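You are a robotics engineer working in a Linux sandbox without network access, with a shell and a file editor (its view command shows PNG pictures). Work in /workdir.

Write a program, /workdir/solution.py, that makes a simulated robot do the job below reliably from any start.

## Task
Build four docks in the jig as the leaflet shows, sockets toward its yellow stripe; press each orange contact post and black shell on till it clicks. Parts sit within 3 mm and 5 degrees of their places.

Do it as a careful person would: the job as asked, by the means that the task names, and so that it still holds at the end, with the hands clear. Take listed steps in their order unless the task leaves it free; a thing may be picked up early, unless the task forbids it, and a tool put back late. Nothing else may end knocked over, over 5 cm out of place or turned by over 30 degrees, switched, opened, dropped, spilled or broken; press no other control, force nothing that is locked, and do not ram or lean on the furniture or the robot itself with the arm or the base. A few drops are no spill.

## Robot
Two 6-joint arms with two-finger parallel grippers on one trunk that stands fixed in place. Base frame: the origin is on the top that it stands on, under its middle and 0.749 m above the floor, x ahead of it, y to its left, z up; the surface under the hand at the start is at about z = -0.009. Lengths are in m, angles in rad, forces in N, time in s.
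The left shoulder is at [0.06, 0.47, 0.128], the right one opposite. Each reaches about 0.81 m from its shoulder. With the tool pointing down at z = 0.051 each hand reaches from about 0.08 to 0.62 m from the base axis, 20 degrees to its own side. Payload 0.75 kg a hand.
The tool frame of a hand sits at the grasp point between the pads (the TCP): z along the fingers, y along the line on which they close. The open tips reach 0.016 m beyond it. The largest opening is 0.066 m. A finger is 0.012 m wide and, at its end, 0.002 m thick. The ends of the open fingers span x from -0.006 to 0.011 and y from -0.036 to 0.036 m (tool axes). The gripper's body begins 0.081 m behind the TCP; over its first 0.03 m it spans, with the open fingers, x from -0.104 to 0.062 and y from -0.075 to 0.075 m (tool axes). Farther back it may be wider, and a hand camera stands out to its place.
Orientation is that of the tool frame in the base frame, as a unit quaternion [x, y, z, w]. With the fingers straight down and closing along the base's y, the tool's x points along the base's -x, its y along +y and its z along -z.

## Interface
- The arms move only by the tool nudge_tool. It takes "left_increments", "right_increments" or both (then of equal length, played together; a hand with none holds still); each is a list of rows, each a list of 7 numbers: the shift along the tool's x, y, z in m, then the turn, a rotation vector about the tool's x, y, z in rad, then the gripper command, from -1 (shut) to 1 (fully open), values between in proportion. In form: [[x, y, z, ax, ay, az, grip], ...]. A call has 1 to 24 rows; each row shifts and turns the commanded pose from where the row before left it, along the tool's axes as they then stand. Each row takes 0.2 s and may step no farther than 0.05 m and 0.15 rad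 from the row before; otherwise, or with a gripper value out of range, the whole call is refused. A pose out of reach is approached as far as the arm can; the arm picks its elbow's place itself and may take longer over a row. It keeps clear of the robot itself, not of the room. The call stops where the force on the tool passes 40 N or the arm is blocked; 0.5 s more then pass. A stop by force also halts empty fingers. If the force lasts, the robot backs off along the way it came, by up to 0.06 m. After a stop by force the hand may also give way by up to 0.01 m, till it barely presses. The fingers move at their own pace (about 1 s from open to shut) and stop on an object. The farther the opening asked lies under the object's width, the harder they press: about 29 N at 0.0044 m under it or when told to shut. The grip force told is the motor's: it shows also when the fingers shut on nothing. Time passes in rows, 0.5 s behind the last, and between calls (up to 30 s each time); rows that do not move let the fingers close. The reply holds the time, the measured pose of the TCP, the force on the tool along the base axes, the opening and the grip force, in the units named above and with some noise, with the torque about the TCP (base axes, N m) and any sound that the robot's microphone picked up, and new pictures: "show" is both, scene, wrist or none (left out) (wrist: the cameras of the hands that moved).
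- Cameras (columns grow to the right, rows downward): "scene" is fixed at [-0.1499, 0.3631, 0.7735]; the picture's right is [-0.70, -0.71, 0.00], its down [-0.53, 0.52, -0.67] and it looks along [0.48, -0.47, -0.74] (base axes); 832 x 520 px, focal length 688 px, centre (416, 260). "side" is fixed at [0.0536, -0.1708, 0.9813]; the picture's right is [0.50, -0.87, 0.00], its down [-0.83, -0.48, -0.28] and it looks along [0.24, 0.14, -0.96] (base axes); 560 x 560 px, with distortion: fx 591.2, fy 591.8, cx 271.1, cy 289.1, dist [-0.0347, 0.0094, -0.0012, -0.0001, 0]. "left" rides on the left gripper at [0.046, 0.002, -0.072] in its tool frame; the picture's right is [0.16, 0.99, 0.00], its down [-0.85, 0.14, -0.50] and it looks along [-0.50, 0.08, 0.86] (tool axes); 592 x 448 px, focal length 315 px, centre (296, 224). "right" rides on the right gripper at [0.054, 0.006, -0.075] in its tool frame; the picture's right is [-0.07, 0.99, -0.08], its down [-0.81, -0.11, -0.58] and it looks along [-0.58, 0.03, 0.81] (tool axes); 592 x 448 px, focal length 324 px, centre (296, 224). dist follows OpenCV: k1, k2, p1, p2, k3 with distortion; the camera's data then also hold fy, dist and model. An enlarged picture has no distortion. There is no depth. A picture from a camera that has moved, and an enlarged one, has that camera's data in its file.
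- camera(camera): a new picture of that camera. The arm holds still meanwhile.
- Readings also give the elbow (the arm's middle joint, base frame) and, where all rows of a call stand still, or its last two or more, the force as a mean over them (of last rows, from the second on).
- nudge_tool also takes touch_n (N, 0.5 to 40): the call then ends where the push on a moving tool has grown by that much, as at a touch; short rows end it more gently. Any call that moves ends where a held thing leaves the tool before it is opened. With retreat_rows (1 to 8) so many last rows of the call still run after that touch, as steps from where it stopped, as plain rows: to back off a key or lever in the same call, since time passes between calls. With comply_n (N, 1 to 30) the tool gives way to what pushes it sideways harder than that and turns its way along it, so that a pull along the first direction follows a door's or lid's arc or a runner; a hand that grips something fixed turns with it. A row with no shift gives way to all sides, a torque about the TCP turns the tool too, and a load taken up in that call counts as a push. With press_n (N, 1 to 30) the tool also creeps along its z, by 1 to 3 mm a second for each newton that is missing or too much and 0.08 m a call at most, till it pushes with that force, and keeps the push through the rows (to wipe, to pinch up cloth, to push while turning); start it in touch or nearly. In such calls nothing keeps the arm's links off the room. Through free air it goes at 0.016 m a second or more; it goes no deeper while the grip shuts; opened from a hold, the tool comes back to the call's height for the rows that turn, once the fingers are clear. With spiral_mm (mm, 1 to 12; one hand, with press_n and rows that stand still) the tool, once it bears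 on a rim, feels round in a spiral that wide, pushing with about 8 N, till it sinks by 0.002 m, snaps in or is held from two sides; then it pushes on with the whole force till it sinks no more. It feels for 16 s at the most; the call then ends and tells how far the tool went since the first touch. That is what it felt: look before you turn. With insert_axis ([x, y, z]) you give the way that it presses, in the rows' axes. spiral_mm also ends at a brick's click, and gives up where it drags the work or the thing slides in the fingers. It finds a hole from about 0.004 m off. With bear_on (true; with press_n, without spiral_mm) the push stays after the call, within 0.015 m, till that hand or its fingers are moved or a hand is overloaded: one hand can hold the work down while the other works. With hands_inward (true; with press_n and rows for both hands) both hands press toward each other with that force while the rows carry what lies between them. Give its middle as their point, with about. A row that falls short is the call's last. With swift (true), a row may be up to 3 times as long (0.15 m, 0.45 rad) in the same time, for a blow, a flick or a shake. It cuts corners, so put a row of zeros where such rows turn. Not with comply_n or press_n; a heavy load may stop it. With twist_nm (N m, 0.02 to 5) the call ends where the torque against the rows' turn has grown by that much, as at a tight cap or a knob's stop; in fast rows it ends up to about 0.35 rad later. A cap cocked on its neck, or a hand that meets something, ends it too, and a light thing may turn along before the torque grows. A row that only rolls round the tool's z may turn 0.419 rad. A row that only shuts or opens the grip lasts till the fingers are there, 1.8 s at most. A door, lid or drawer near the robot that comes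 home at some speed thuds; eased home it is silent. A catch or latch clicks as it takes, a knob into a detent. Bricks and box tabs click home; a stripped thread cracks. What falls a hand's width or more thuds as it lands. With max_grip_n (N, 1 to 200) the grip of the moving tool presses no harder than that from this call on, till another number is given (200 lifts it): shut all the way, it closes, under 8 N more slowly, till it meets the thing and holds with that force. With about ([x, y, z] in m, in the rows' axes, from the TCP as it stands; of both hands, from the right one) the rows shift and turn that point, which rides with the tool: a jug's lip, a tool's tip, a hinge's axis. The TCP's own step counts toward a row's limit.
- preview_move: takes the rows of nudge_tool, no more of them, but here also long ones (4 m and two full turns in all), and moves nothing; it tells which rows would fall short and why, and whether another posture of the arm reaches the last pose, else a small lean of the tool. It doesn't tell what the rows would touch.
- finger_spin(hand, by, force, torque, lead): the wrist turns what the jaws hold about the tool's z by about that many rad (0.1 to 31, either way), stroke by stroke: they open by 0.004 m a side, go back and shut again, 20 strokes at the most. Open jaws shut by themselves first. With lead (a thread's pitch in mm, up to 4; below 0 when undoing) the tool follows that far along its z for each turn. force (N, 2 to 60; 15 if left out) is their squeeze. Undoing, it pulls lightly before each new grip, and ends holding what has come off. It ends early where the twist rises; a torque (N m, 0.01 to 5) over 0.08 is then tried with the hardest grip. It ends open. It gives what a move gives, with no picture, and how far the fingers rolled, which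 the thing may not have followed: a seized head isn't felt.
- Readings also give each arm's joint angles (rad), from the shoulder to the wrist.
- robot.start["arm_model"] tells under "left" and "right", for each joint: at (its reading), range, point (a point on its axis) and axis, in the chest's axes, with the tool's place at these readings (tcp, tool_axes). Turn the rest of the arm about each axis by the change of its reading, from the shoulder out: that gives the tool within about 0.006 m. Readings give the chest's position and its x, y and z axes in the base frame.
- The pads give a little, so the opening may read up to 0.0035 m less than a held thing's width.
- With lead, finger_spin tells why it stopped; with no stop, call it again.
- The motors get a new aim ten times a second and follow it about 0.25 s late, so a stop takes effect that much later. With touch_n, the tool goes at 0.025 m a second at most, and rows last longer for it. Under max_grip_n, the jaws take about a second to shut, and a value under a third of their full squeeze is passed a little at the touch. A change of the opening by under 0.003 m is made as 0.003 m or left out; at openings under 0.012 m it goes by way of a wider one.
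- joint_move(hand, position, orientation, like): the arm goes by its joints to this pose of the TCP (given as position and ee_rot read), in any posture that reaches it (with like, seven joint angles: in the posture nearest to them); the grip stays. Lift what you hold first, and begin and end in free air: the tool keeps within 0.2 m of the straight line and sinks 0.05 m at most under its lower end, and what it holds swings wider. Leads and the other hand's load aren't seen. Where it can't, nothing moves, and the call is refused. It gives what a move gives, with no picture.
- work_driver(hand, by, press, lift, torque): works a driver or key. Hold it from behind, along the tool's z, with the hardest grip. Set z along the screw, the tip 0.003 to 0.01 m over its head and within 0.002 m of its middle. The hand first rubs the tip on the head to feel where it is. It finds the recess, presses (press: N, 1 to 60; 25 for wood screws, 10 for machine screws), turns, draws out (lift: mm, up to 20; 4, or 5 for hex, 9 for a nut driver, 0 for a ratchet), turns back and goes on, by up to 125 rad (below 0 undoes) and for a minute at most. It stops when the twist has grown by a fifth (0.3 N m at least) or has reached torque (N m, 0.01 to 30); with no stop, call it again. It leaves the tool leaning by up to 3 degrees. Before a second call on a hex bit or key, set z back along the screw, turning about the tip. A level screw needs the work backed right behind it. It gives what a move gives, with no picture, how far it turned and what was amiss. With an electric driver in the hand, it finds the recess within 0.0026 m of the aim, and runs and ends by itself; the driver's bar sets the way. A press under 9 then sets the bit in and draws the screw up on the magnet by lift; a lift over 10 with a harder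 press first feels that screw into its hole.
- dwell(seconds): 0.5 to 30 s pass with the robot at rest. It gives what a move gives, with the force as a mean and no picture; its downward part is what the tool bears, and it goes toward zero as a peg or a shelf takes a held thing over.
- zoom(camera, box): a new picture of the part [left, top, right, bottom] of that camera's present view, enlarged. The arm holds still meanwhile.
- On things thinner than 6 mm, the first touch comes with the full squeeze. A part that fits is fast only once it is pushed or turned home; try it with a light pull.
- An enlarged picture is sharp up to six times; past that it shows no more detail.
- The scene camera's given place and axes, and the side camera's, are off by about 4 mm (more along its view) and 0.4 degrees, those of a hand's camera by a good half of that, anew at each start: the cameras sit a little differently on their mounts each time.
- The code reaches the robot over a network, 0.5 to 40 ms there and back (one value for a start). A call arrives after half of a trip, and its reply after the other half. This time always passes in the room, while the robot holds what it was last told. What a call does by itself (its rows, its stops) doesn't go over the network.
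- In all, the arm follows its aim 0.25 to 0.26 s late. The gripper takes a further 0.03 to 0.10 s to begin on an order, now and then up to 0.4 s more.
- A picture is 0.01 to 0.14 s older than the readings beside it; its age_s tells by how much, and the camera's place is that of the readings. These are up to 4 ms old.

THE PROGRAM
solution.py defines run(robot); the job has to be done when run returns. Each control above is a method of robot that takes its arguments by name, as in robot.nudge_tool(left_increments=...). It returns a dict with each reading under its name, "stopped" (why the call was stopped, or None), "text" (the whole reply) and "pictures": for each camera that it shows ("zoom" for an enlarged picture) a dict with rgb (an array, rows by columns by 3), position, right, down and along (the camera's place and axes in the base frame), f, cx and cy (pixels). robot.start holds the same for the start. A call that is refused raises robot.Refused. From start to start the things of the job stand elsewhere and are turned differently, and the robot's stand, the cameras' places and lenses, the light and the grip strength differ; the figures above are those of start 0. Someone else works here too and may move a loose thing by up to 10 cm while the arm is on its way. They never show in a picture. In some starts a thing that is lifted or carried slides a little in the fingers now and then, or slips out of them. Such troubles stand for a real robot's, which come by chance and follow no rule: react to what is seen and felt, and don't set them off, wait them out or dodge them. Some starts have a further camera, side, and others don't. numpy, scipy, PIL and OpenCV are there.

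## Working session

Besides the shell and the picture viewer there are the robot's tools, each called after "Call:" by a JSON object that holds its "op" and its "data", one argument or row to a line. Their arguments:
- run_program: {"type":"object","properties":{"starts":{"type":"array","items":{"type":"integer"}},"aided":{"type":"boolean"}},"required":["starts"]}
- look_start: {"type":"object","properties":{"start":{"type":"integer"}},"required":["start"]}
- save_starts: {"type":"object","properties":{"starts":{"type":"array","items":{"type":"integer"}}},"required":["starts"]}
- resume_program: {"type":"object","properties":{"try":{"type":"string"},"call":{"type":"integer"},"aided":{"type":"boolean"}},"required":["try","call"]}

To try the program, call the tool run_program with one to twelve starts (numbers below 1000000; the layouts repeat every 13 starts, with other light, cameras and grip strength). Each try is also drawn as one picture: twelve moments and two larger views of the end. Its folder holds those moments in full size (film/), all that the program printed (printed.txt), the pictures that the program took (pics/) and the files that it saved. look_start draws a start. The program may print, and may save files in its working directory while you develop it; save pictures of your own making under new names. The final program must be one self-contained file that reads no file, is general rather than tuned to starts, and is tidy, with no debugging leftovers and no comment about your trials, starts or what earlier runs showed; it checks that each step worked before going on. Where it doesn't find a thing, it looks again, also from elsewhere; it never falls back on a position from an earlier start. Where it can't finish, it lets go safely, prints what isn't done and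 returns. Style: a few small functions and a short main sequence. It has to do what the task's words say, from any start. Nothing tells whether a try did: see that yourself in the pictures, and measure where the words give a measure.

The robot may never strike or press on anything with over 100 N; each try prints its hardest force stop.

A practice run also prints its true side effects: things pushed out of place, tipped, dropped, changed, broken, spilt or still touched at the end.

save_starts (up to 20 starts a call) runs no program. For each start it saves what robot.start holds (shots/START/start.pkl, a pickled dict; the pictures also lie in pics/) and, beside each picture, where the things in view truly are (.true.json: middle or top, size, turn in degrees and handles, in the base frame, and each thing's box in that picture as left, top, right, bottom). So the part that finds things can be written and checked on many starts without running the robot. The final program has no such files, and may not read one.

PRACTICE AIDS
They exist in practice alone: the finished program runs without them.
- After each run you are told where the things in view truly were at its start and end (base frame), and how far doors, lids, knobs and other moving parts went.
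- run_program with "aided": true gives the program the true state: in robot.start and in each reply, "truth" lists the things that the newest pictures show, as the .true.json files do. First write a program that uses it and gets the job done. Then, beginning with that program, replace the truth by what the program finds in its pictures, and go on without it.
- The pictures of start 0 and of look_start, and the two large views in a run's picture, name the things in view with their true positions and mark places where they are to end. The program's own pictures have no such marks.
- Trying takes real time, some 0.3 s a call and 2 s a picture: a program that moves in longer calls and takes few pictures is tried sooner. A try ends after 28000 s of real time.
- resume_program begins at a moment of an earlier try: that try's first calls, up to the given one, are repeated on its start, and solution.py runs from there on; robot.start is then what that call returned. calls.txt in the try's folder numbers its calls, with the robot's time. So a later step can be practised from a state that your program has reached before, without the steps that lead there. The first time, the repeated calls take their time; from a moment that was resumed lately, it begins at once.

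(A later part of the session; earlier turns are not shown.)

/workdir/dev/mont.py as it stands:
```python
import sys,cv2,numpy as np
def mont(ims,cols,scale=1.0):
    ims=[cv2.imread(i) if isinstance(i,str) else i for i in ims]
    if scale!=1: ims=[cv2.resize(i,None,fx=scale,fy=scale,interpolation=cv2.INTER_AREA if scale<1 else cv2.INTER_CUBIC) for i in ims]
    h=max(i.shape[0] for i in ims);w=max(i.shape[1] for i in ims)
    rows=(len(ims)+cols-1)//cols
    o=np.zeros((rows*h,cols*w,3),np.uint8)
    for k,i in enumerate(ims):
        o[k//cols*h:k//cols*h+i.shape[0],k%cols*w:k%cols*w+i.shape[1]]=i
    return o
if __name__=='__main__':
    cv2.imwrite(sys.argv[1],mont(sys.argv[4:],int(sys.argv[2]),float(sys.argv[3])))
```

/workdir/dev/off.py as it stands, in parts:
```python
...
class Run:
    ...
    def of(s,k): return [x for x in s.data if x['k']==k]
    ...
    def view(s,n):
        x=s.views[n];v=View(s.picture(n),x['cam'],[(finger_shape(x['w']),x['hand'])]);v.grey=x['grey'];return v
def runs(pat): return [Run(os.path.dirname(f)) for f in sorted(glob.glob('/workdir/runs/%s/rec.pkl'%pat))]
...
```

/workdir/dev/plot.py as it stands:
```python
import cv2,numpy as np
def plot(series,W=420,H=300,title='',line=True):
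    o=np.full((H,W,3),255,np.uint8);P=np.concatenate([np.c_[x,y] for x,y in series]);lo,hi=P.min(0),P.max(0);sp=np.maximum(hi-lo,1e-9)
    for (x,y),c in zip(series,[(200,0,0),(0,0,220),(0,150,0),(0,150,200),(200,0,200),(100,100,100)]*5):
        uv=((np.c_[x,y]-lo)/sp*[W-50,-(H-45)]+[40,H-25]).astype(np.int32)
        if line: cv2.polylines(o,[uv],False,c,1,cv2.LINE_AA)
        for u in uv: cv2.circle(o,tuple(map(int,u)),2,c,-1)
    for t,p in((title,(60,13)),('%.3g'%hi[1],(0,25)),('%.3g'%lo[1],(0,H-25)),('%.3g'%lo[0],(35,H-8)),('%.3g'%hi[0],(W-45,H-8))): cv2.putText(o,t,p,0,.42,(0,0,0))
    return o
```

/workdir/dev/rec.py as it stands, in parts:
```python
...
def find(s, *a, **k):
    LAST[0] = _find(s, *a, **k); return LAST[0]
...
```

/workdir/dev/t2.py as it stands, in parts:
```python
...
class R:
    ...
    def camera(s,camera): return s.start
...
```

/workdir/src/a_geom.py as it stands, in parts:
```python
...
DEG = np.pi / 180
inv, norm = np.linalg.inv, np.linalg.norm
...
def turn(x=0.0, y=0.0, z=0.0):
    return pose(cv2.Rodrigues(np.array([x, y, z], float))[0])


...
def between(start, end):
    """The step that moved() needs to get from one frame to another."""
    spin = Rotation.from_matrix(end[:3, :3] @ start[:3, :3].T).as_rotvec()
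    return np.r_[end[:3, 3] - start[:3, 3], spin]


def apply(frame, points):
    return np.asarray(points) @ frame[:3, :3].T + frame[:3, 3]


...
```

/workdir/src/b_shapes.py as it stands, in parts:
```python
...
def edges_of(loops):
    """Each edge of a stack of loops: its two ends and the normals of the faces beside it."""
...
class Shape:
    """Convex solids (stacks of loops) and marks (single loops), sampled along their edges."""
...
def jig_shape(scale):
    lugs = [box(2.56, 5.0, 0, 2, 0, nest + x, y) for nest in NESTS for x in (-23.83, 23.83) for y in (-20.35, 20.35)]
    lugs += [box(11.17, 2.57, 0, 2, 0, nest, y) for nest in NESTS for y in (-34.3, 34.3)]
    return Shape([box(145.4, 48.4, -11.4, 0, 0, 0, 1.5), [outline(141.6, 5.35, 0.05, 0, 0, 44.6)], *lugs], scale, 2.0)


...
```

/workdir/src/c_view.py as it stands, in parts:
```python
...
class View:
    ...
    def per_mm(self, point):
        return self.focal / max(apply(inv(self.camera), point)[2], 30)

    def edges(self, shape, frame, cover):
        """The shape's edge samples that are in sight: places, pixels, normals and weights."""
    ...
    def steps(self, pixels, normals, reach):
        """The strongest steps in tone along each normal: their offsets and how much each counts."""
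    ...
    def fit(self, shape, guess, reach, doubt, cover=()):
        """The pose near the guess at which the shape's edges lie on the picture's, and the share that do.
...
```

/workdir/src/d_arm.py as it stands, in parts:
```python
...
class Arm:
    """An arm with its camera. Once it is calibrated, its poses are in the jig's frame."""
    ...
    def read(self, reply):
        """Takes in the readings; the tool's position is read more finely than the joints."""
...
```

View /tmp/a.png

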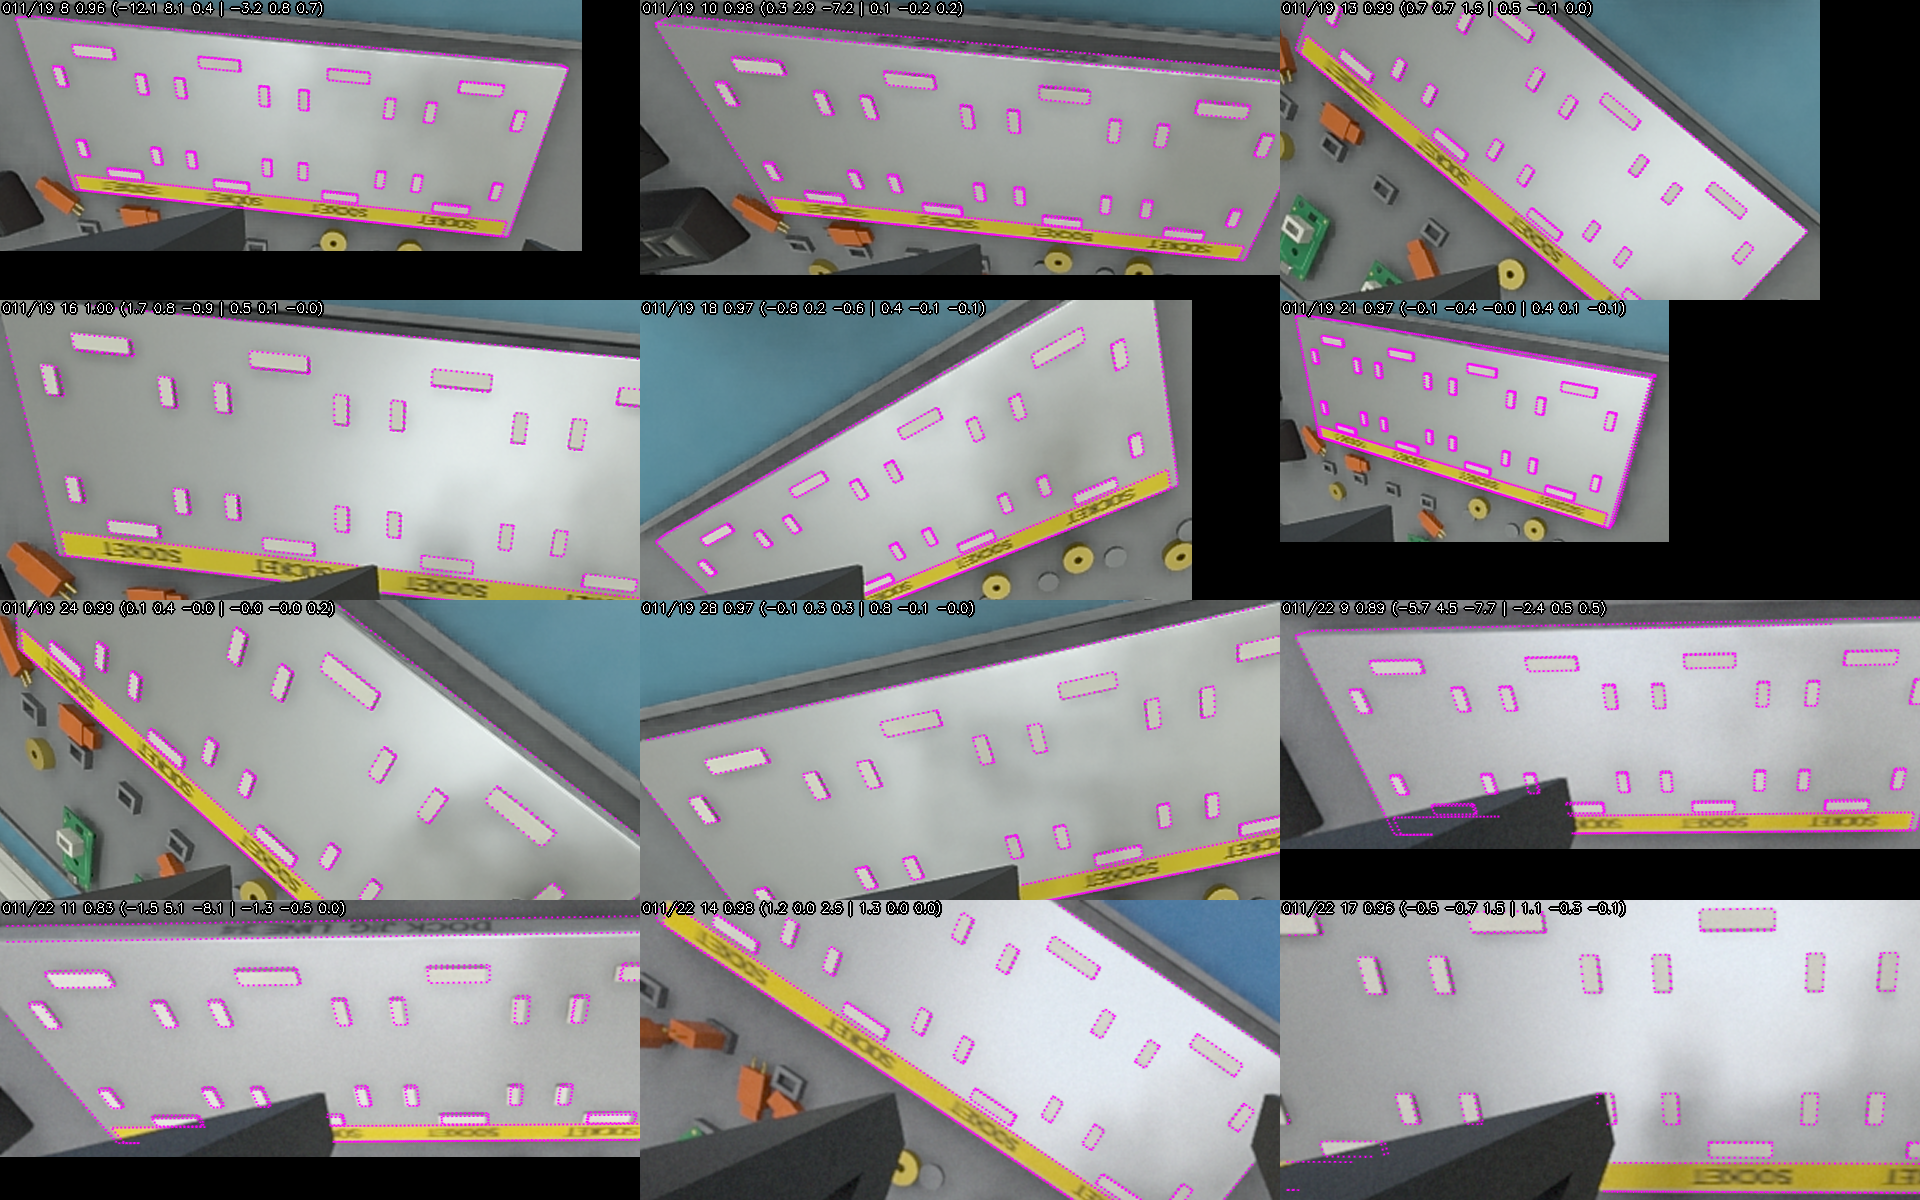

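```bash
cd /workdir/dev; cat >> off.py <<'E'
def resid(v,S,T,cover=(),R=None):
    eye=v.camera[:3,3];pts,px,nr,w=v.edges(S,T,cover);k=v.per_mm(apply(T,S.middle));R=R or max(3,.4*k)
    off,cnt=v.steps(px,nr,R);L=cnt*np.exp(-.5*(off/(R/3))**2);W=L.sum(1);m=(L*off).sum(1)/(W+1e-9);w=w*W/(W+.25)
    loc=apply(inv(v.camera),pts);pull=np.c_[nr,-(nr*loc[:,:2]).sum(1)/loc[:,2]]*v.focal/loc[:,2:]@v.camera[:3,:3].T
    return pts,np.c_[pull,np.cross(pts-T[:3,3],pull)],m,w*(3/R)**2
def bundle(build,par,free,obs,its=5,step=1.,doubt=(10,10,10,.1,.1,.1),reach=.6,**kw):
    """obs: [view, pose, scale, cover]"""
    from scipy.spatial import cKDTree
    par=dict(par);p0=dict(par);T0=[o[1] for o in obs]
    for it in range(its):
        ed=lambda p:np.concatenate([edges_of(np.array(x)) for x in build(**p)])[:,:2]
        E=ed(par);cnt=np.maximum(1,(norm(E[:,1]-E[:,0],axis=1)/step).round().astype(int));al=np.concatenate([(np.arange(c)+.5)/c for c in cnt])[:,None]
        def pts(E): E=np.repeat(E,cnt,0);return E[:,0]+al*(E[:,1]-E[:,0])
        P=pts(E);dP=np.array([(pts(ed({**par,k:par[k]+1e-3}))-P)/1e-3 for k in free]);tree=cKDTree(P)
        A=np.eye(len(free))*2.;B=np.array([p0[k]-par[k] for k in free])*.5;sc=[];rs=[]
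        for o,t0 in zip(obs,T0):
            v,T,s,cov=o;S=Shape(build(**par),s,step,**kw);T,x=v.fit(S,T,reach,doubt,cov);o[1]=T;sc.append(x)
            X,J,m,w=resid(v,S,T,cov);i=tree.query(apply(inv(T),X)/s)[1];rs.append(np.sqrt((w*m*m).sum()/w.sum()))
            Pr=np.diag(np.array(doubt,float)**-2)*4
            Jp=np.einsum('nk,pnk->np',J[:,:3]@T[:3,:3],dP[:,i])*s;Hi=inv(J.T@(J*w[:,None])+Pr);C=Jp.T@(J*w[:,None])
            A+=Jp.T@(Jp*w[:,None])-C@Hi@C.T;B+=Jp.T@(w*m)-C@Hi@(J.T@(w*m)+Pr@between(T,t0))
        for k,x in zip(free,np.linalg.solve(A,B)): par[k]+=x
    print(', '.join('%s=%.2f(%.2f)'%(k,par[k],e) for k,e in zip(free,np.sqrt(np.diag(inv(A))))),'score',np.mean(sc).round(3),'rms',np.mean(rs).round(3))
    return par
E
cat > j2.py <<'E'
from off import *
obs=[];meta=[]
for r in runs('011_*'):
    S=r.of('sight')[0];J=jig_shape(r.scale);last=[d for d in r.data[:[d['k'] for d in r.data].index('sight')] if d['k']=='view']
    class R: start=r.start
    for h in('left','right'):
        a=Arm(R,h);ms=[]
        for x in [x for x in last if x['h']==h][-8:]:
            v=r.view(x['n']);a.read(r.log[x['n']-2][2])
            T,s=v.find(J,[turn(z=by*DEG) for by in(0,-1,1,-2,2)],20,(10,10,10,.1,.1,.1),tries=1);T,s=v.fit(J,T,4,(10,10,10,.1,.1,.1))
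            cov=v.cover;v.cover=[];H,s=v.fit(cov[0][0],v.camera@inv(a.mount),5,(3,3,3,.003,.003,.003));ms.append([*between(a.mount,inv(H)@v.camera)[:3],s]);v.cover=cov
            v.rgb=None;v.tones=v.tones[:300].copy();v.size[1]=300;obs.append([v,T,r.scale,()]);meta.append((r.name,h,a.angles,S['S'][h][0]))
        print(r.name,h,np.median(ms,0),np.std(ms,0))
pickle.dump(([[o[0].__dict__,*o[1:]] for o in obs],meta),open('/tmp/jig.pkl','wb'))
E
time python j2.py
```

```text
011/15 left [ 3.91 -0.85 -2.13  0.74] [0.08 0.04 0.2  0.01]
011/15 right [-1.36  0.92  0.97  0.77] [0.09 0.08 0.19 0.02]
011/16 left [-1.69 -0.85  0.04  0.75] [0.08 0.05 0.2  0.01]
011/16 right [ 1.93 -1.51 -1.12  0.75] [0.05 0.03 0.14 0.01]
011/18 left [0.14 1.03 4.13 0.72] [0.13 0.19 0.34 0.04]
011/18 right [-0.75  1.51 -0.51  0.75] [0.06 0.03 0.19 0.01]
011/19 left [1.11 0.98 2.94 0.73] [0.03 0.03 0.09 0.  ]
011/19 right [-0.03  0.38 -0.63  0.75] [0.05 0.07 0.18 0.01]
011/20 left [-0.02  1.87  2.02  0.74] [0.03 0.03 0.09 0.01]
011/20 right [-0.82  1.38  3.09  0.76] [0.05 0.04 0.14 0.01]
011/21 left [-0.77  1.41 -0.58  0.74] [0.05 0.04 0.13 0.01]
011/21 right [ 0.22 -1.4  -1.01  0.74] [0.06 0.06 0.2  0.01]
011/22 left [ 2.91 -0.79 -0.8   0.5 ] [0.1  0.04 0.63 0.02]
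011/22 right [ 0.95  2.08 -1.06  0.74] [0.06 0.04 0.11 0.01]
011/23 left [ 3.77  1.16 -2.21  0.8 ] [0.05 0.03 0.18 0.01]
011/23 right [-0.59 -1.72  0.03  0.76] [0.04 0.04 0.11 0.02]
011/24 left [ 2.08 -1.05  2.27  0.75] [0.06 0.02 0.15 0.01]
011/24 right [ 3.31 -2.19 -3.35  0.75] [0.08 0.12 0.16 0.02]
011/25 left [ 0.96 -0.63  0.29  0.74] [0.05 0.02 0.13 0.01]
011/25 right [-2.07  1.95  2.64  0.75] [0.07 0.05 0.19 0.01]
real	0m27.421s
user	0m48.427s
sys	0m1.123s
```

```bash
cd /workdir && ls . src dev runs && wc -l src/*.py && cat src/a_geom.py src/b_shapes.py
```

```text
.:
dev
pics
runs
shots
solution.py
src
start0

dev:
build.sh
g10.py
g2.py
g3.py
g4.py
g5.py
g6.py
g7.py
g8.py
g9.py
g_plate.py
j1.py
j2.py
k1.py
k2.py
k3.py
k4.py
k5.py
kin.py
kindata.pkl
lg.py
m1.py
m2.py
mont.py
o1.py
o2.py
off.py
plot.py
probe_head.py
rec.py
t1.py
t2.py
t3.py
vis0.py

runs:
002_start0
003_start0
004_start0
005_start0
006_start0
006_start5
006_start8
007_start0
008_start0
008_start3
008_start8
009_start3
010_start3
011_start14
011_start15
011_start16
011_start17
011_start18
011_start19
011_start20
011_start21
011_start22
011_start23
011_start24
011_start25

src:
a_geom.py
b_shapes.py
c_view.py
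d_arm.py
e_calib.py
f_bench.py
   66 src/a_geom.py
  118 src/b_shapes.py
  128 src/c_view.py
  209 src/d_arm.py
   89 src/e_calib.py
  115 src/f_bench.py
  725 total
"""Builds four docks in the jig: plate, board, ring, post and shell, as on the leaflet.

Wire models of the parts are fitted to the edges in the hand cameras' pictures, and the
hands are steered by what they see. Lengths are in mm and angles in rad.
"""
import itertools
from dataclasses import dataclass

import cv2
import numpy as np
from scipy.optimize import least_squares
from scipy.spatial import ConvexHull
from scipy.spatial.transform import Rotation

DEG = np.pi / 180
inv, norm = np.linalg.inv, np.linalg.norm

NESTS = (-105, -35, 35, 105)   # along the jig, from its middle


# ---------------------------------------------------------------- poses

def pose(rot, place=(0, 0, 0)):
    out = np.eye(4)
    out[:3, :3], out[:3, 3] = rot, place
    return out


def shift(x=0.0, y=0.0, z=0.0):
    return pose(np.eye(3), (x, y, z))


def turn(x=0.0, y=0.0, z=0.0):
    return pose(cv2.Rodrigues(np.array([x, y, z], float))[0])


def moved(frame, step):
    """The frame after a shift and a turn about its own origin, both in the outer axes."""
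    return pose(turn(*step[3:])[:3, :3] @ frame[:3, :3], frame[:3, 3] + step[:3])


def between(start, end):
    """The step that moved() needs to get from one frame to another."""
    spin = Rotation.from_matrix(end[:3, :3] @ start[:3, :3].T).as_rotvec()
    return np.r_[end[:3, 3] - start[:3, 3], spin]


def apply(frame, points):
    return np.asarray(points) @ frame[:3, :3].T + frame[:3, 3]


def unit(vectors):
    return vectors / (norm(vectors, axis=-1, keepdims=True) + 1e-12)


def yaw_of(frame):
    return np.arctan2(frame[1, 0], frame[0, 0])


def tilt_of(frame):
    return np.arccos(np.clip(frame[2, 2], -1, 1))


def frame_from(axes, place):
    """A pose from the robot's figures: three axes, and a place in m."""
    return pose(Rotation.from_matrix(np.transpose(axes)).as_matrix(), np.array(place) * 1e3)


# ---------------------------------------------------------------- wire models

def outline(half_x, half_y, z, radius=0.0, x=0.0, y=0.0, slope=0.0):
    """The corners of a rectangle with rounded corners, anticlockwise."""
    arc = np.linspace(0, np.pi / 2, 4 if radius else 1)
    signs = [(1, 1), (-1, 1), (-1, -1), (1, -1)]
    points = np.concatenate([np.c_[x + sx * (half_x - radius) + radius * np.cos(arc + k * np.pi / 2),
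                                   y + sy * (half_y - radius) + radius * np.sin(arc + k * np.pi / 2)]
                             for k, (sx, sy) in enumerate(signs)])
    return np.c_[points, z + slope * points[:, 1]]


def circle(radius, z, x=0.0, y=0.0):
    arc = np.linspace(0, 2 * np.pi, 24 if radius > 5 else 16, endpoint=False)
    return np.c_[x + radius * np.cos(arc), y + radius * np.sin(arc), np.full_like(arc, z)]


def box(half_x, half_y, low, high, radius=0.0, x=0.0, y=0.0):
    return [outline(half_x, half_y, z, radius, x, y) for z in (low, high)]


def edges_of(loops):
    """Each edge of a stack of loops: its two ends and the normals of the faces beside it."""
    caps = [unit(np.cross(loop, np.roll(loop, -1, 0)).sum(0)) * np.ones_like(loop) for loop in loops[[0, -1]]]
    onward = np.roll(loops, -1, 1)
    if len(loops) == 1:
        return np.stack([loops[0], onward[0], *caps], 1)
    sides = unit(np.cross(onward[1:] - loops[:-1], loops[1:] - onward[:-1]))
    faces = np.concatenate([[-caps[0]], sides, [caps[1]]])
    level = np.stack([loops, onward, faces[:-1], faces[1:]], 2)
    upright = np.stack([loops[:-1], loops[1:], np.roll(sides, 1, 1), sides], 2)
    return np.concatenate([level, upright]).reshape(-1, 4, 3)


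class Shape:
    """Convex solids (stacks of loops) and marks (single loops), sampled along their edges."""

    def __init__(self, pieces, scale=1.0, step=1.0, creases=True):
        pieces = [np.array(piece) * scale for piece in pieces]
        self.corners = np.concatenate([piece.reshape(-1, 3) for piece in pieces])
        self.middle = (self.corners.min(0) + self.corners.max(0)) / 2
        self.radius = norm(self.corners - self.middle, axis=1).max()
        self.solids = [np.unique(ConvexHull(piece.reshape(-1, 3)).equations.round(5), axis=0)
                       for piece in pieces if len(piece) > 1]
        edges = np.concatenate([edges_of(piece) for piece in pieces])
        length = norm(edges[:, 1] - edges[:, 0], axis=1) / step / scale
        counts = np.maximum(1, length.round().astype(int))
        along = np.concatenate([(np.arange(count) + 0.5) / count for count in counts])[:, None]
        first, second, *self.faces = np.repeat(edges, counts, 0).transpose(1, 0, 2)
        self.points, self.ways = first + along * (second - first), unit(second - first)
        self.weights = np.repeat(length / counts, counts)
        bend = (self.faces[0] * self.faces[1]).sum(1)
        self.sharp = ((bend < 0.6) & creases) | (self.faces[0] == self.faces[1]).all(1)

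    def hides(self, eye, points, margin):
        """Which of the points the shape, grown by the margin, hides from the eye."""
        hidden = np.zeros(len(points), bool)
        for planes in self.solids:
            near, far = (place @ planes[:, :3].T + planes[:, 3] - margin for place in (eye, points))
            share = near / (near - far + 1e-12)
            enters = np.where(near > 0, np.where(far >= 0, 2, share), 0).max(1)
            hidden |= enters < np.where((near <= 0) & (far > 0), share, 1).min(1)
        return hidden

    def showing(self, eye):
        """The samples that show as edges from the eye."""
        one, other = ((unit(eye - self.points) * face).sum(1) for face in self.faces)
        chosen = np.flatnonzero(((one > 0) != (other > 0)) | (self.sharp & (np.minimum(one, other) > 0.15)))
        return chosen[~self.hides(eye, self.points[chosen], -0.03)]

    def distance(self, points):
        """About how far each of the points lies outside the shape."""
        return np.min([(points @ planes[:, :3].T + planes[:, 3]).max(-1) for planes in self.solids], 0)


def finger_shape(width):
    """The fingers in the hand's frame: origin between their tips, z toward the wrist, y across."""
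    return Shape([[outline(4.98, 0.84, 0, 0, 0, side * (width / 2 + 0.77)),
                   outline(15.8, 7.63, 39.24, 0, 3.02, side * (width / 2 + 11.33))] for side in (1, -1)], creases=False)


def jig_shape(scale):
    lugs = [box(2.56, 5.0, 0, 2, 0, nest + x, y) for nest in NESTS for x in (-23.83, 23.83) for y in (-20.35, 20.35)]
    lugs += [box(11.17, 2.57, 0, 2, 0, nest, y) for nest in NESTS for y in (-34.3, 34.3)]
    return Shape([box(145.4, 48.4, -11.4, 0, 0, 0, 1.5), [outline(141.6, 5.35, 0.05, 0, 0, 44.6)], *lugs], scale, 2.0)


def plate_shape(scale):
    pegs = [[circle(2.08, 2.5, 0, 10.55), circle(2.08, 16.5, 0, 10.55), circle(0.94, 18.8, 0, 10.55)],
            [circle(1.73, 2.5, 8.6, -22.38), circle(1.73, 9.15, 8.6, -22.38), circle(0.94, 12.05, 8.6, -22.38)]]
    pairs = [piece for side in (1, -1) for piece in (box(0.95, 18.8, 2.5, 8.2, 0, side * 16.96),
                                                     box(11.27, 1.77, 2.5, 4.63, 0, 0, side * 20.05),
                                                     box(2.8, 0.37, 2.5, 6.6, 0, -9.5, side * 28.25))]
    return Shape([box(20.5, 31, 0, 2.5, 4.6), [outline(9.47, 2.57, 2.55, 0, 2.86, 25.68)], *pegs, *pairs], scale)


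def board_shape(scale):
    marks = [outline(5.0, 3.08, 9.8, 0, 0, -8.41), circle(2.78, 1.45, 0, 10.52), circle(2.47, 1.45, 8.61, -22.32)]
    marks += [circle(0.97, 1.45, x, y) for x, y in ((11.94, 23.26), (-11.94, 23.26), (-11.94, -23.26), (11.94, -16.03))]
    return Shape([box(14.11, 26, 0, 1.4), box(7.53, 5.64, 1.4, 9.77, 0, 0, -8.41), box(3.61, 2.84, 1.4, 4.08, 0, 0, 24.86),
                  box(2.83, 2.38, 1.4, 2.36, 0, -2.88, -20.31), *[[mark] for mark in marks]], scale, 0.8)


def ring_shape(scale):
    return Shape([[circle(9.05, 0), circle(9.05, 7.6)], [circle(2.64, 7.65)], [circle(2.64, -0.05)[::-1]]], scale, 0.6)


def post_shape(scale):
    pins = [[circle(0.5, z, x) for z in (25.9, 32)] for x in (-3.07, 3.07)]
    return Shape([box(6.55, 4.15, 7.2, 25.9), box(4.62, 2.7, 0, 7.2), *pins], scale, 0.5)


def shell_shape(scale):
    walls = [outline(20.75, 31.25, 0, 3.5), outline(20.8, 31.3, 3, 3.5), outline(15.37, 28.6, 35.6, 3.45, 0.5, 0, 0.16),
             outline(14.56, 27.78, 37.6, 3.15, 0.5, 0, 0.16)]
    return Shape([walls, [outline(4.9, 1.93, 37.7, 0, 0.9, -8.23, 0.16)], [outline(7.5, 9.66, 37.7, 1.5, 2.95, 12.6, 0.16)]], scale)
```

```bash
cd /workdir && cat src/c_view.py src/d_arm.py
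```

```text
# ---------------------------------------------------------------- pictures

class View:
    """A picture, the pose of the camera that took it, and the things known to be in its way."""

    def __init__(self, picture, camera, cover):
        self.rgb, self.camera, self.cover = picture["rgb"], camera, cover
        self.focal, self.centre = picture["f"], np.array([picture["cx"], picture["cy"]]) - 0.5
        self.size = np.array(self.rgb.shape[1::-1])
        self.tones = cv2.GaussianBlur(np.float32(255 * (self.rgb / 255) ** 0.7), (0, 0), 0.7)
        self.grain = max(1.0, 2.5 * np.median(norm(np.diff(self.tones[::4], axis=1), axis=2)) / 1.73)

    def pixels(self, points):
        local = apply(inv(self.camera), points)
        return local[..., :2] / np.maximum(local[..., 2:], 1) * self.focal + self.centre

    def on_level(self, pixel, height):
        ray = self.camera[:3, :3] @ np.r_[pixel - self.centre, self.focal]
        return self.camera[:3, 3] + ray * (height - self.camera[2, 3]) / ray[2]

    def per_mm(self, point):
        return self.focal / max(apply(inv(self.camera), point)[2], 30)

    def edges(self, shape, frame, cover):
        """The shape's edge samples that are in sight: places, pixels, normals and weights."""
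        eye = self.camera[:3, 3]
        chosen = shape.showing(apply(inv(frame), eye))
        points = apply(frame, shape.points[chosen])
        pixels = self.pixels(points)
        seen = ((pixels > 3) & (pixels < self.size - 4)).all(1)
        for other, place in [*self.cover, *cover]:
            seen &= ~other.hides(apply(inv(place), eye), apply(inv(place), points), 0.4)
        along = unit(self.pixels(points + 0.1 * shape.ways[chosen] @ frame[:3, :3].T) - pixels)
        return points[seen], pixels[seen], along[seen, ::-1] * (1, -1), shape.weights[chosen][seen]

    def steps(self, pixels, normals, reach):
        """The strongest steps in tone along each normal: their offsets and how much each counts."""
        offsets = np.arange(-reach - 1.5, reach + 1.6, 0.5)
        lines = np.float32(pixels[:, None] + offsets[:, None] * normals[:, None])
        aside = np.float32(normals[:, None, ::-1] * (1, -1))
        tones = sum(cv2.remap(self.tones, lines + by * aside, None, cv2.INTER_CUBIC, borderMode=cv2.BORDER_REPLICATE)
                    for by in (-1.5, 0, 1.5)) / 3
        slope = norm(tones[:, 2:] - tones[:, :-2], axis=2) / 1.73
        before, here, after = slope[:, :-2], slope[:, 1:-1], slope[:, 2:]
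        strength = np.where((here > before) & (here >= after), here, 0)
        offsets = offsets[2:-2] + np.clip((before - after) / np.minimum(before - 2 * here + after, -1e-6), -1, 1) / 4
        best = np.argsort(-strength, 1)[:, :4]
        offsets, strength = (np.take_along_axis(values, best, 1) for values in (offsets, strength))
        clear = strength ** 3 / (strength ** 3 + self.grain ** 3)
        return offsets, clear * np.sqrt(strength / (strength[:, :1] + 1e-6))

    def fit(self, shape, guess, reach, doubt, cover=()):
        """The pose near the guess at which the shape's edges lie on the picture's, and the share that do.

        Edges are sought within reach (mm); doubt says how far off each of the guess's six values may be.
        """
        frame, prior = guess, np.diag(np.asarray(doubt, float) ** -2)
        per_mm = self.per_mm(apply(guess, shape.middle))
        finest = max(3.0, 0.4 * per_mm)
        for radius in np.geomspace(max(reach * per_mm, finest), finest, 4):
            points, pixels, normals, weights = self.edges(shape, frame, cover)
            if len(points) < 15:
                return guess, 0.0
            offsets, counts = self.steps(pixels, normals, radius)
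            local = apply(inv(self.camera), points)
            pull = np.c_[normals, -(normals * local[:, :2]).sum(1) / local[:, 2]] * self.focal / local[:, 2:]
            pull = pull @ self.camera[:3, :3].T
            rates, step, back = np.c_[pull, np.cross(points - frame[:3, 3], pull)], np.zeros(6), between(frame, guess)
            for spread in np.geomspace(radius / 2, radius / 5, 6):
                likely = counts * np.exp(-0.5 * ((offsets - (rates @ step)[:, None]) / spread) ** 2)
                weighted = rates.T * weights / (likely.sum(1) + 0.25) / (2 * spread) ** 2
                step = np.linalg.solve((weighted * likely.sum(1)) @ rates + prior,
                                       weighted @ (likely * offsets).sum(1) + prior @ back)
            frame = moved(frame, step)
        near = counts * (abs(offsets - (rates @ step)[:, None]) < 0.5 * finest)
        return frame, np.average(np.minimum(1, 1.5 * near.max(1)), weights=weights)

    def search(self, shape, guesses, reach, cover=()):
        """The guesses, each slid level by up to reach (mm) to where it matches best, the best first."""
        per_mm = self.per_mm(apply(guesses[0], shape.middle))
        cell = max(1.0, per_mm * min(0.6, shape.radius / 35))
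        small = cv2.resize(self.tones, None, fx=1 / cell, fy=1 / cell, interpolation=cv2.INTER_AREA)
        slope = (cv2.Sobel(small, -1, 1, 0) + 1j * cv2.Sobel(small, -1, 0, 1)) / 8
        field = (slope ** 2).mean(2) / ((abs(slope) ** 2).mean(2) + (1.5 * self.grain) ** 2)
        span = int(reach * per_mm / cell) + 1
        field = np.pad(cv2.GaussianBlur(np.dstack([field.real, field.imag]), (0, 0), 0.8), ((span,) * 2, (span,) * 2, (0, 0)))
        windows = np.lib.stride_tricks.sliding_window_view(field, (2 * span + 1,) * 2, (0, 1))
        found = []
        for guess in guesses:
            _, pixels, normals, weights = (values[::2] for values in self.edges(shape, guess, cover))
            columns, rows = np.minimum((pixels + 0.5) / cell, np.array(small.shape[1::-1]) - 1).astype(int).T
            wanted = np.c_[normals[:, 0] ** 2 - normals[:, 1] ** 2, 2 * normals.prod(1)] * weights[:, None]
            match = np.tensordot(np.float32(wanted), windows[rows, columns], 2) / (weights.sum() + 10)
            best = np.array(np.unravel_index(match.argmax(), match.shape))[::-1]
            middle = apply(guess, shape.middle)
            slide = self.on_level(self.pixels(middle) + (best - span) * cell, middle[2]) - middle
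            found.append((-match.max(), len(found), shift(*slide) @ guess))
        return [frame for _, _, frame in sorted(found)]

    def find(self, shape, guesses, reach, doubt, cover=(), tries=3):
        """The best fit that starts from any of the guesses."""
        starts = self.search(shape, guesses, reach, cover)[:tries]
        return max((self.fit(shape, start, 1.5, doubt, cover) for start in starts), key=lambda fitted: fitted[1])

    def from_above(self, places):
        """The colours at these places, and whether each is in sight, clear of the fingers."""
        pixels = self.pixels(places)
        first, second = self.pixels(apply(self.cover[0][1], [[-7, -30, 0], [-7, 30, 0]]))
        limit = first[1] + (pixels[..., 0] - first[0]) * (second - first)[1] / (second - first)[0]
        seen = ((pixels > 0) & (pixels < self.size - 1)).all(-1) & (pixels[..., 1] < limit)
        return np.float32(cv2.remap(self.rgb, np.float32(pixels), None, cv2.INTER_LINEAR)), seen


def coloured(rgb, colour):
    """Where a picture has this colour; its values are shares of the tray's grey."""
    red, green, blue = np.moveaxis(rgb, -1, 0)
    return {"yellow": (np.minimum(red, green) > 1.35 * blue) & (green > 0.68 * red) & (red > 0.85 * green) & (red > 0.7),
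            "green": (green > 1.3 * red) & (green > 1.2 * blue) & (green > 0.4),
            "orange": (red > 1.55 * green) & (red > 1.55 * blue) & (red > 0.6),
            "black": rgb.max(-1) < 0.55}[colour]


def level_grid(low, high, height):
    """Places on a level, a millimetre apart, as rows along x."""
    x, y = np.meshgrid(np.arange(low[0], high[0]), np.arange(low[1], high[1]))
    return np.dstack([x, y, np.full(x.shape, float(height))])


# ---------------------------------------------------------------- arms

TIPS = pose(np.diag([-1, 1, -1]), (4.48, 0, 15.24))   # the hand's frame in the robot's tool frame
JOINTS = [0, 1, 3, 4, 5, 6]                           # the readings that are real joints
JOINT_SETS = sorted((np.flatnonzero(used) for used in itertools.product((0, 1), repeat=6) if any(used)),
                    key=lambda used: np.array([5, 4, 5, 1, 1, 1])[used].sum())   # the finest movers first


class Trouble(Exception):
    """A step did not go as planned."""


def angle_about(axis, start, end):
    return np.arctan2(np.linalg.det([axis, start, end]), start @ end - (start @ axis) * (end @ axis))


class Chain:
    """The links and joints of an arm as the robot describes them, in the base frame."""

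    def __init__(self, model, chest):
        self.at, self.limits, points, axes = (np.array(model[key])[JOINTS] for key in ("at", "range", "point", "axis"))
        self.points, self.axes = (points + chest) * 1e3, unit(axes)
        self.home = frame_from(model["tool_axes"], np.add(model["tcp"], chest)) @ TIPS

    def links(self, angles):
        frames = [np.eye(4)]
        for axis, point, change in zip(self.axes, self.points, angles - self.at):
            rot = cv2.Rodrigues(axis * change)[0]
            frames.append(frames[-1] @ pose(rot, point - rot @ point))
        return frames

    def hand(self, angles):
        return self.links(angles)[-1] @ self.home

    def levers(self, angles):
        """How fast each joint lifts the hand's weight, in m per rad."""
        frames = self.links(angles)
        weight = apply(frames[-1] @ self.home, (20, 0, 135))
        return np.array([np.linalg.det([(frame[:3, :3] @ axis)[:2], (weight - apply(frame, point))[:2]])
                         for frame, axis, point in zip(frames, self.axes, self.points)]) / 1e3

    def angles(self, hand):
        """The elbow-up joint angles for a pose of the hand, or None if it is too far."""
        def spun(joint, change):
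            return cv2.Rodrigues(self.axes[joint] * change)[0]
        motion, axes = hand @ inv(self.home), self.axes
        upper, lower = self.points[2] - self.points[1], self.points[4] - self.points[2]
        wrist = apply(motion, self.points[4]) - self.points[1]
        bend = (wrist @ wrist - upper @ upper - lower @ lower) / (2 * norm(upper) * norm(lower))
        if abs(bend) > 1:
            return None
        waist = angle_about(axes[0], upper + lower, wrist)
        elbow = np.arccos(bend) - angle_about(axes[2], upper, lower)
        shoulder = angle_about(axes[1], upper + spun(2, elbow) @ lower, spun(0, -waist) @ wrist)
        rest = (spun(0, waist) @ spun(1, shoulder) @ spun(2, elbow)).T @ motion[:3, :3]
        pitch = np.arccos(np.clip(axes[3] @ rest @ axes[5], -1, 1)) - self.at[4]
        roll = angle_about(axes[3], spun(4, pitch) @ axes[5], rest @ axes[5])
        twist = angle_about(axes[5], axes[4], (spun(3, roll) @ spun(4, pitch)).T @ rest @ axes[4])
        return (self.at + (waist, shoulder, elbow, roll, pitch, twist) + np.pi) % (2 * np.pi) - np.pi


class Arm:
    """An arm with its camera. Once it is calibrated, its poses are in the jig's frame."""

    def __init__(self, robot, name):
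        self.robot, self.name, self.side = robot, name, 1 if name == "left" else -1
        self.chain = Chain(robot.start["arm_model"][name], (0, 0, robot.start["chest position"][2]))
        self.lens = robot.start["pictures"][name]
        self.mount = inv(self.chain.home) @ frame_from([self.lens[key] for key in ("right", "down", "along")],
                                                       self.lens["position"])
        self.base, self.offsets, self.sag = np.eye(4), np.zeros(6), np.zeros(6)
        self.grey = np.full(3, 90.0)
        self.lag = np.array([0, 28, 0, 0, 0, 0]) / 1e3            # the middle of each joint's dead band
        self.friction = np.array([2.7, 20, 7.5, 3, 4.5, 3]) / 1e3  # and half its width
        self.opening, self.aim = 66.0, None
        self.read(robot.start)

    def read(self, reply):
        """Takes in the readings; the tool's position is read more finely than the joints."""
        self.reply, self.width = reply, reply[self.name + "_width"] * 1e3
        angles = np.array(reply[self.name + "_joint angles"])[JOINTS]
        place, *nudged = ((self.chain.hand(angles + step) @ inv(TIPS))[:3, 3] for step in np.eye(7, 6, -1) / 1e3)
        rates, miss = nudged - place, np.array(reply[self.name + "_position"]) * 1e3 - place
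        self.angles = angles + rates @ np.linalg.solve(rates.T @ rates + 0.02 * np.eye(3), miss) / 1e3
        self.hand = self.hand_at(self.angles)

    def bend(self, angles):
        return self.offsets + self.sag * self.chain.levers(angles)

    def hand_at(self, angles):
        return self.base @ self.chain.hand(angles + self.bend(angles))

    def angles_for(self, hand, margin=0.0):
        """The joint readings at which the hand truly has this pose, or None if it is out of reach."""
        angles = self.chain.angles(inv(self.base) @ hand)
        if angles is None:
            return None
        angles = angles - self.bend(angles - self.offsets)
        room = np.r_[angles - self.chain.limits[:, 0], self.chain.limits[:, 1] - angles, angles[2] - 0.15, angles[4] - 0.3]
        return angles if room.min() > 0.04 + margin else None

    def reaches(self, *hands):
        return all(self.angles_for(hand, 0.08) is not None for hand in hands)

    def jump(self, hand):
        """Goes through free air to a pose in the base frame, which also makes the motors' aim known."""
        tool, self.aim = hand @ inv(TIPS), self.chain.angles(hand)
        self.read(self.robot.joint_move(hand=self.name, position=(tool[:3, 3] / 1e3).tolist(),
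                                        orientation=Rotation.from_matrix(tool[:3, :3]).as_quat().tolist(),
                                        like=np.insert(self.aim, 2, 0).tolist()))

    def play(self, aims, **options):
        """Gives the motors these aims, a row each."""
        tools = [self.chain.hand(aim) @ inv(TIPS) for aim in (self.aim, *aims)]
        steps = [between(np.eye(4), inv(last) @ tool) for last, tool in zip(tools, tools[1:])]
        rows = [np.r_[step[:3] / 1e3, step[3:], self.opening / 33 - 1].tolist() for step in steps]
        self.aim = None
        for first in range(0, len(rows), 24):
            self.read(self.robot.nudge_tool(**{self.name + "_increments": rows[first:first + 24]}, **options))
            if self.reply["stopped"] or "out of reach" in self.reply["text"]:
                raise Trouble(f"the {self.name} arm stopped: {self.reply['stopped'] or 'out of reach'}")
        self.aim = aims[-1]

    def aim_for(self, angles, ways):
        """The aim that brings the joints to these angles when they come moving these ways."""
        droop = np.array([0, 0.075, 0, 0, 0, 0]) * self.chain.levers(angles)
        return angles + self.lag + droop + ways * self.friction

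    def follow(self, path, learn=True):
        """Leads the joints along a path against their friction, and learns from where they end."""
        start, steps = self.angles, np.diff([self.angles, *path], axis=0)
        ways = np.clip(steps / 1e-4, -1, 1)
        aims = [self.aim_for(start, 0.7 * ways[0]), *map(self.aim_for, path, ways)]
        self.play([*aims, aims[-1]])
        if learn:
            miss = np.clip(path[-1] - self.angles, -0.008, 0.008) * abs(ways[-1])
            stuck = (abs(self.angles - start) < 7e-4) & (miss * ways[-1] > 0)
            miss += 1e-3 * ways[-1] * stuck
            self.lag += 0.5 * miss
            self.friction += 0.1 * miss * ways[-1]

    def line(self, start, goal, pace):
        """Joint angles along a straight way to the goal, at pace mm a row and slower at both ends."""
        end, here = self.angles_for(goal), self.hand_at(start)[:3, 3]
        if end is None:
            raise Trouble(f"a pose is out of the {self.name} arm's reach")
        rows = max(norm(goal[:3, 3] - here) / pace, abs(end - start).sum() / 0.1)
        path = []
        for share in (1 - np.cos(np.linspace(0, np.pi, int(1.6 * rows) + 3)[1:])) / 2:
            angles = start + share * (end - start)
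            straight = self.angles_for(pose(self.hand_at(angles)[:3, :3], here + share * (goal[:3, 3] - here)), -0.03)
            path.append((angles, straight))
        return [pair[all(straight is not None for _, straight in path)] for pair in path]

    def go(self, *goals, pace=30.0):
        path = [self.angles]
        for goal in goals:
            path += self.line(path[-1], goal, pace)
        self.follow(path[1:])

    def rates(self, point):
        """How each joint moves a frame that rides with the hand."""
        return np.transpose([between(self.hand @ point, self.hand_at(self.angles + step) @ point) * 1e3
                             for step in np.eye(6) / 1e3])

    def settle(self, goal, slack, point=np.eye(4)):
        """Nudges as few and as fine joints as will do, till a frame in the hand is within slack of its goal."""
        for _ in range(14):
            miss = between(self.hand @ point, goal @ point) / slack
            if abs(miss).max() < 1:
                break
            rates, step = self.rates(point) / np.array(slack)[:, None], np.zeros(6)
            for joints in JOINT_SETS:
                change = np.linalg.lstsq(rates[:, joints], miss)[0]
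                if abs(rates[:, joints] @ change - miss).max() < 0.8:
                    break
            step[joints] = change
            self.follow([self.angles + step * min(1, 0.04 / abs(step).max())])

    def view_of(self, picture):
        return View(picture, self.hand @ self.mount, [(finger_shape(self.width), self.hand)])

    def look(self, points=None, margin=0.0):
        """A new picture, enlarged on these points and so many mm around them."""
        if points is None:
            return self.view_of(self.robot.camera(camera=self.name)["pictures"][self.name])
        whole = self.view_of(self.lens)
        pixels, rim = whole.pixels(points), margin * whole.per_mm(np.mean(points, 0))
        low, high = np.clip([pixels.min(0) - rim, pixels.max(0) + rim], 0, whole.size)
        half = whole.size * max(1 / 6, *((high - low) / whole.size)) / 2
        middle = np.clip((low + high) / 2, half, whole.size - half)
        frame = np.r_[middle - half, middle + half].round().astype(int).tolist()
        return self.view_of(self.robot.zoom(camera=self.name, box=frame)["pictures"]["zoom"])

    def face(self, target, distance, yaw=0.0, tilt=(0.0, 0.0)):
        """Brings a place into the clear part of the picture, leaning the hand as far as its reach needs."""
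        sight = apply(self.mount, distance * np.array([0, -np.sin(23 * DEG), np.cos(23 * DEG)]))
        across = unit(np.cross(target - apply(self.base, self.chain.points[1]), (0, 0, 1)))
        for lean in np.arange(0, 60, 5) * DEG:
            hand = shift(*target) @ turn(*across * lean) @ turn(*tilt) @ turn(z=np.pi / 2 + yaw) @ shift(*-sight)
            if self.reaches(hand):
                return self.go(hand)
        raise Trouble(f"the {self.name} camera cannot get a view")

    def rest(self):
        """The pose, in the base frame, in which the hand is out of the way."""
        return shift(260, self.side * 430, 190)
```

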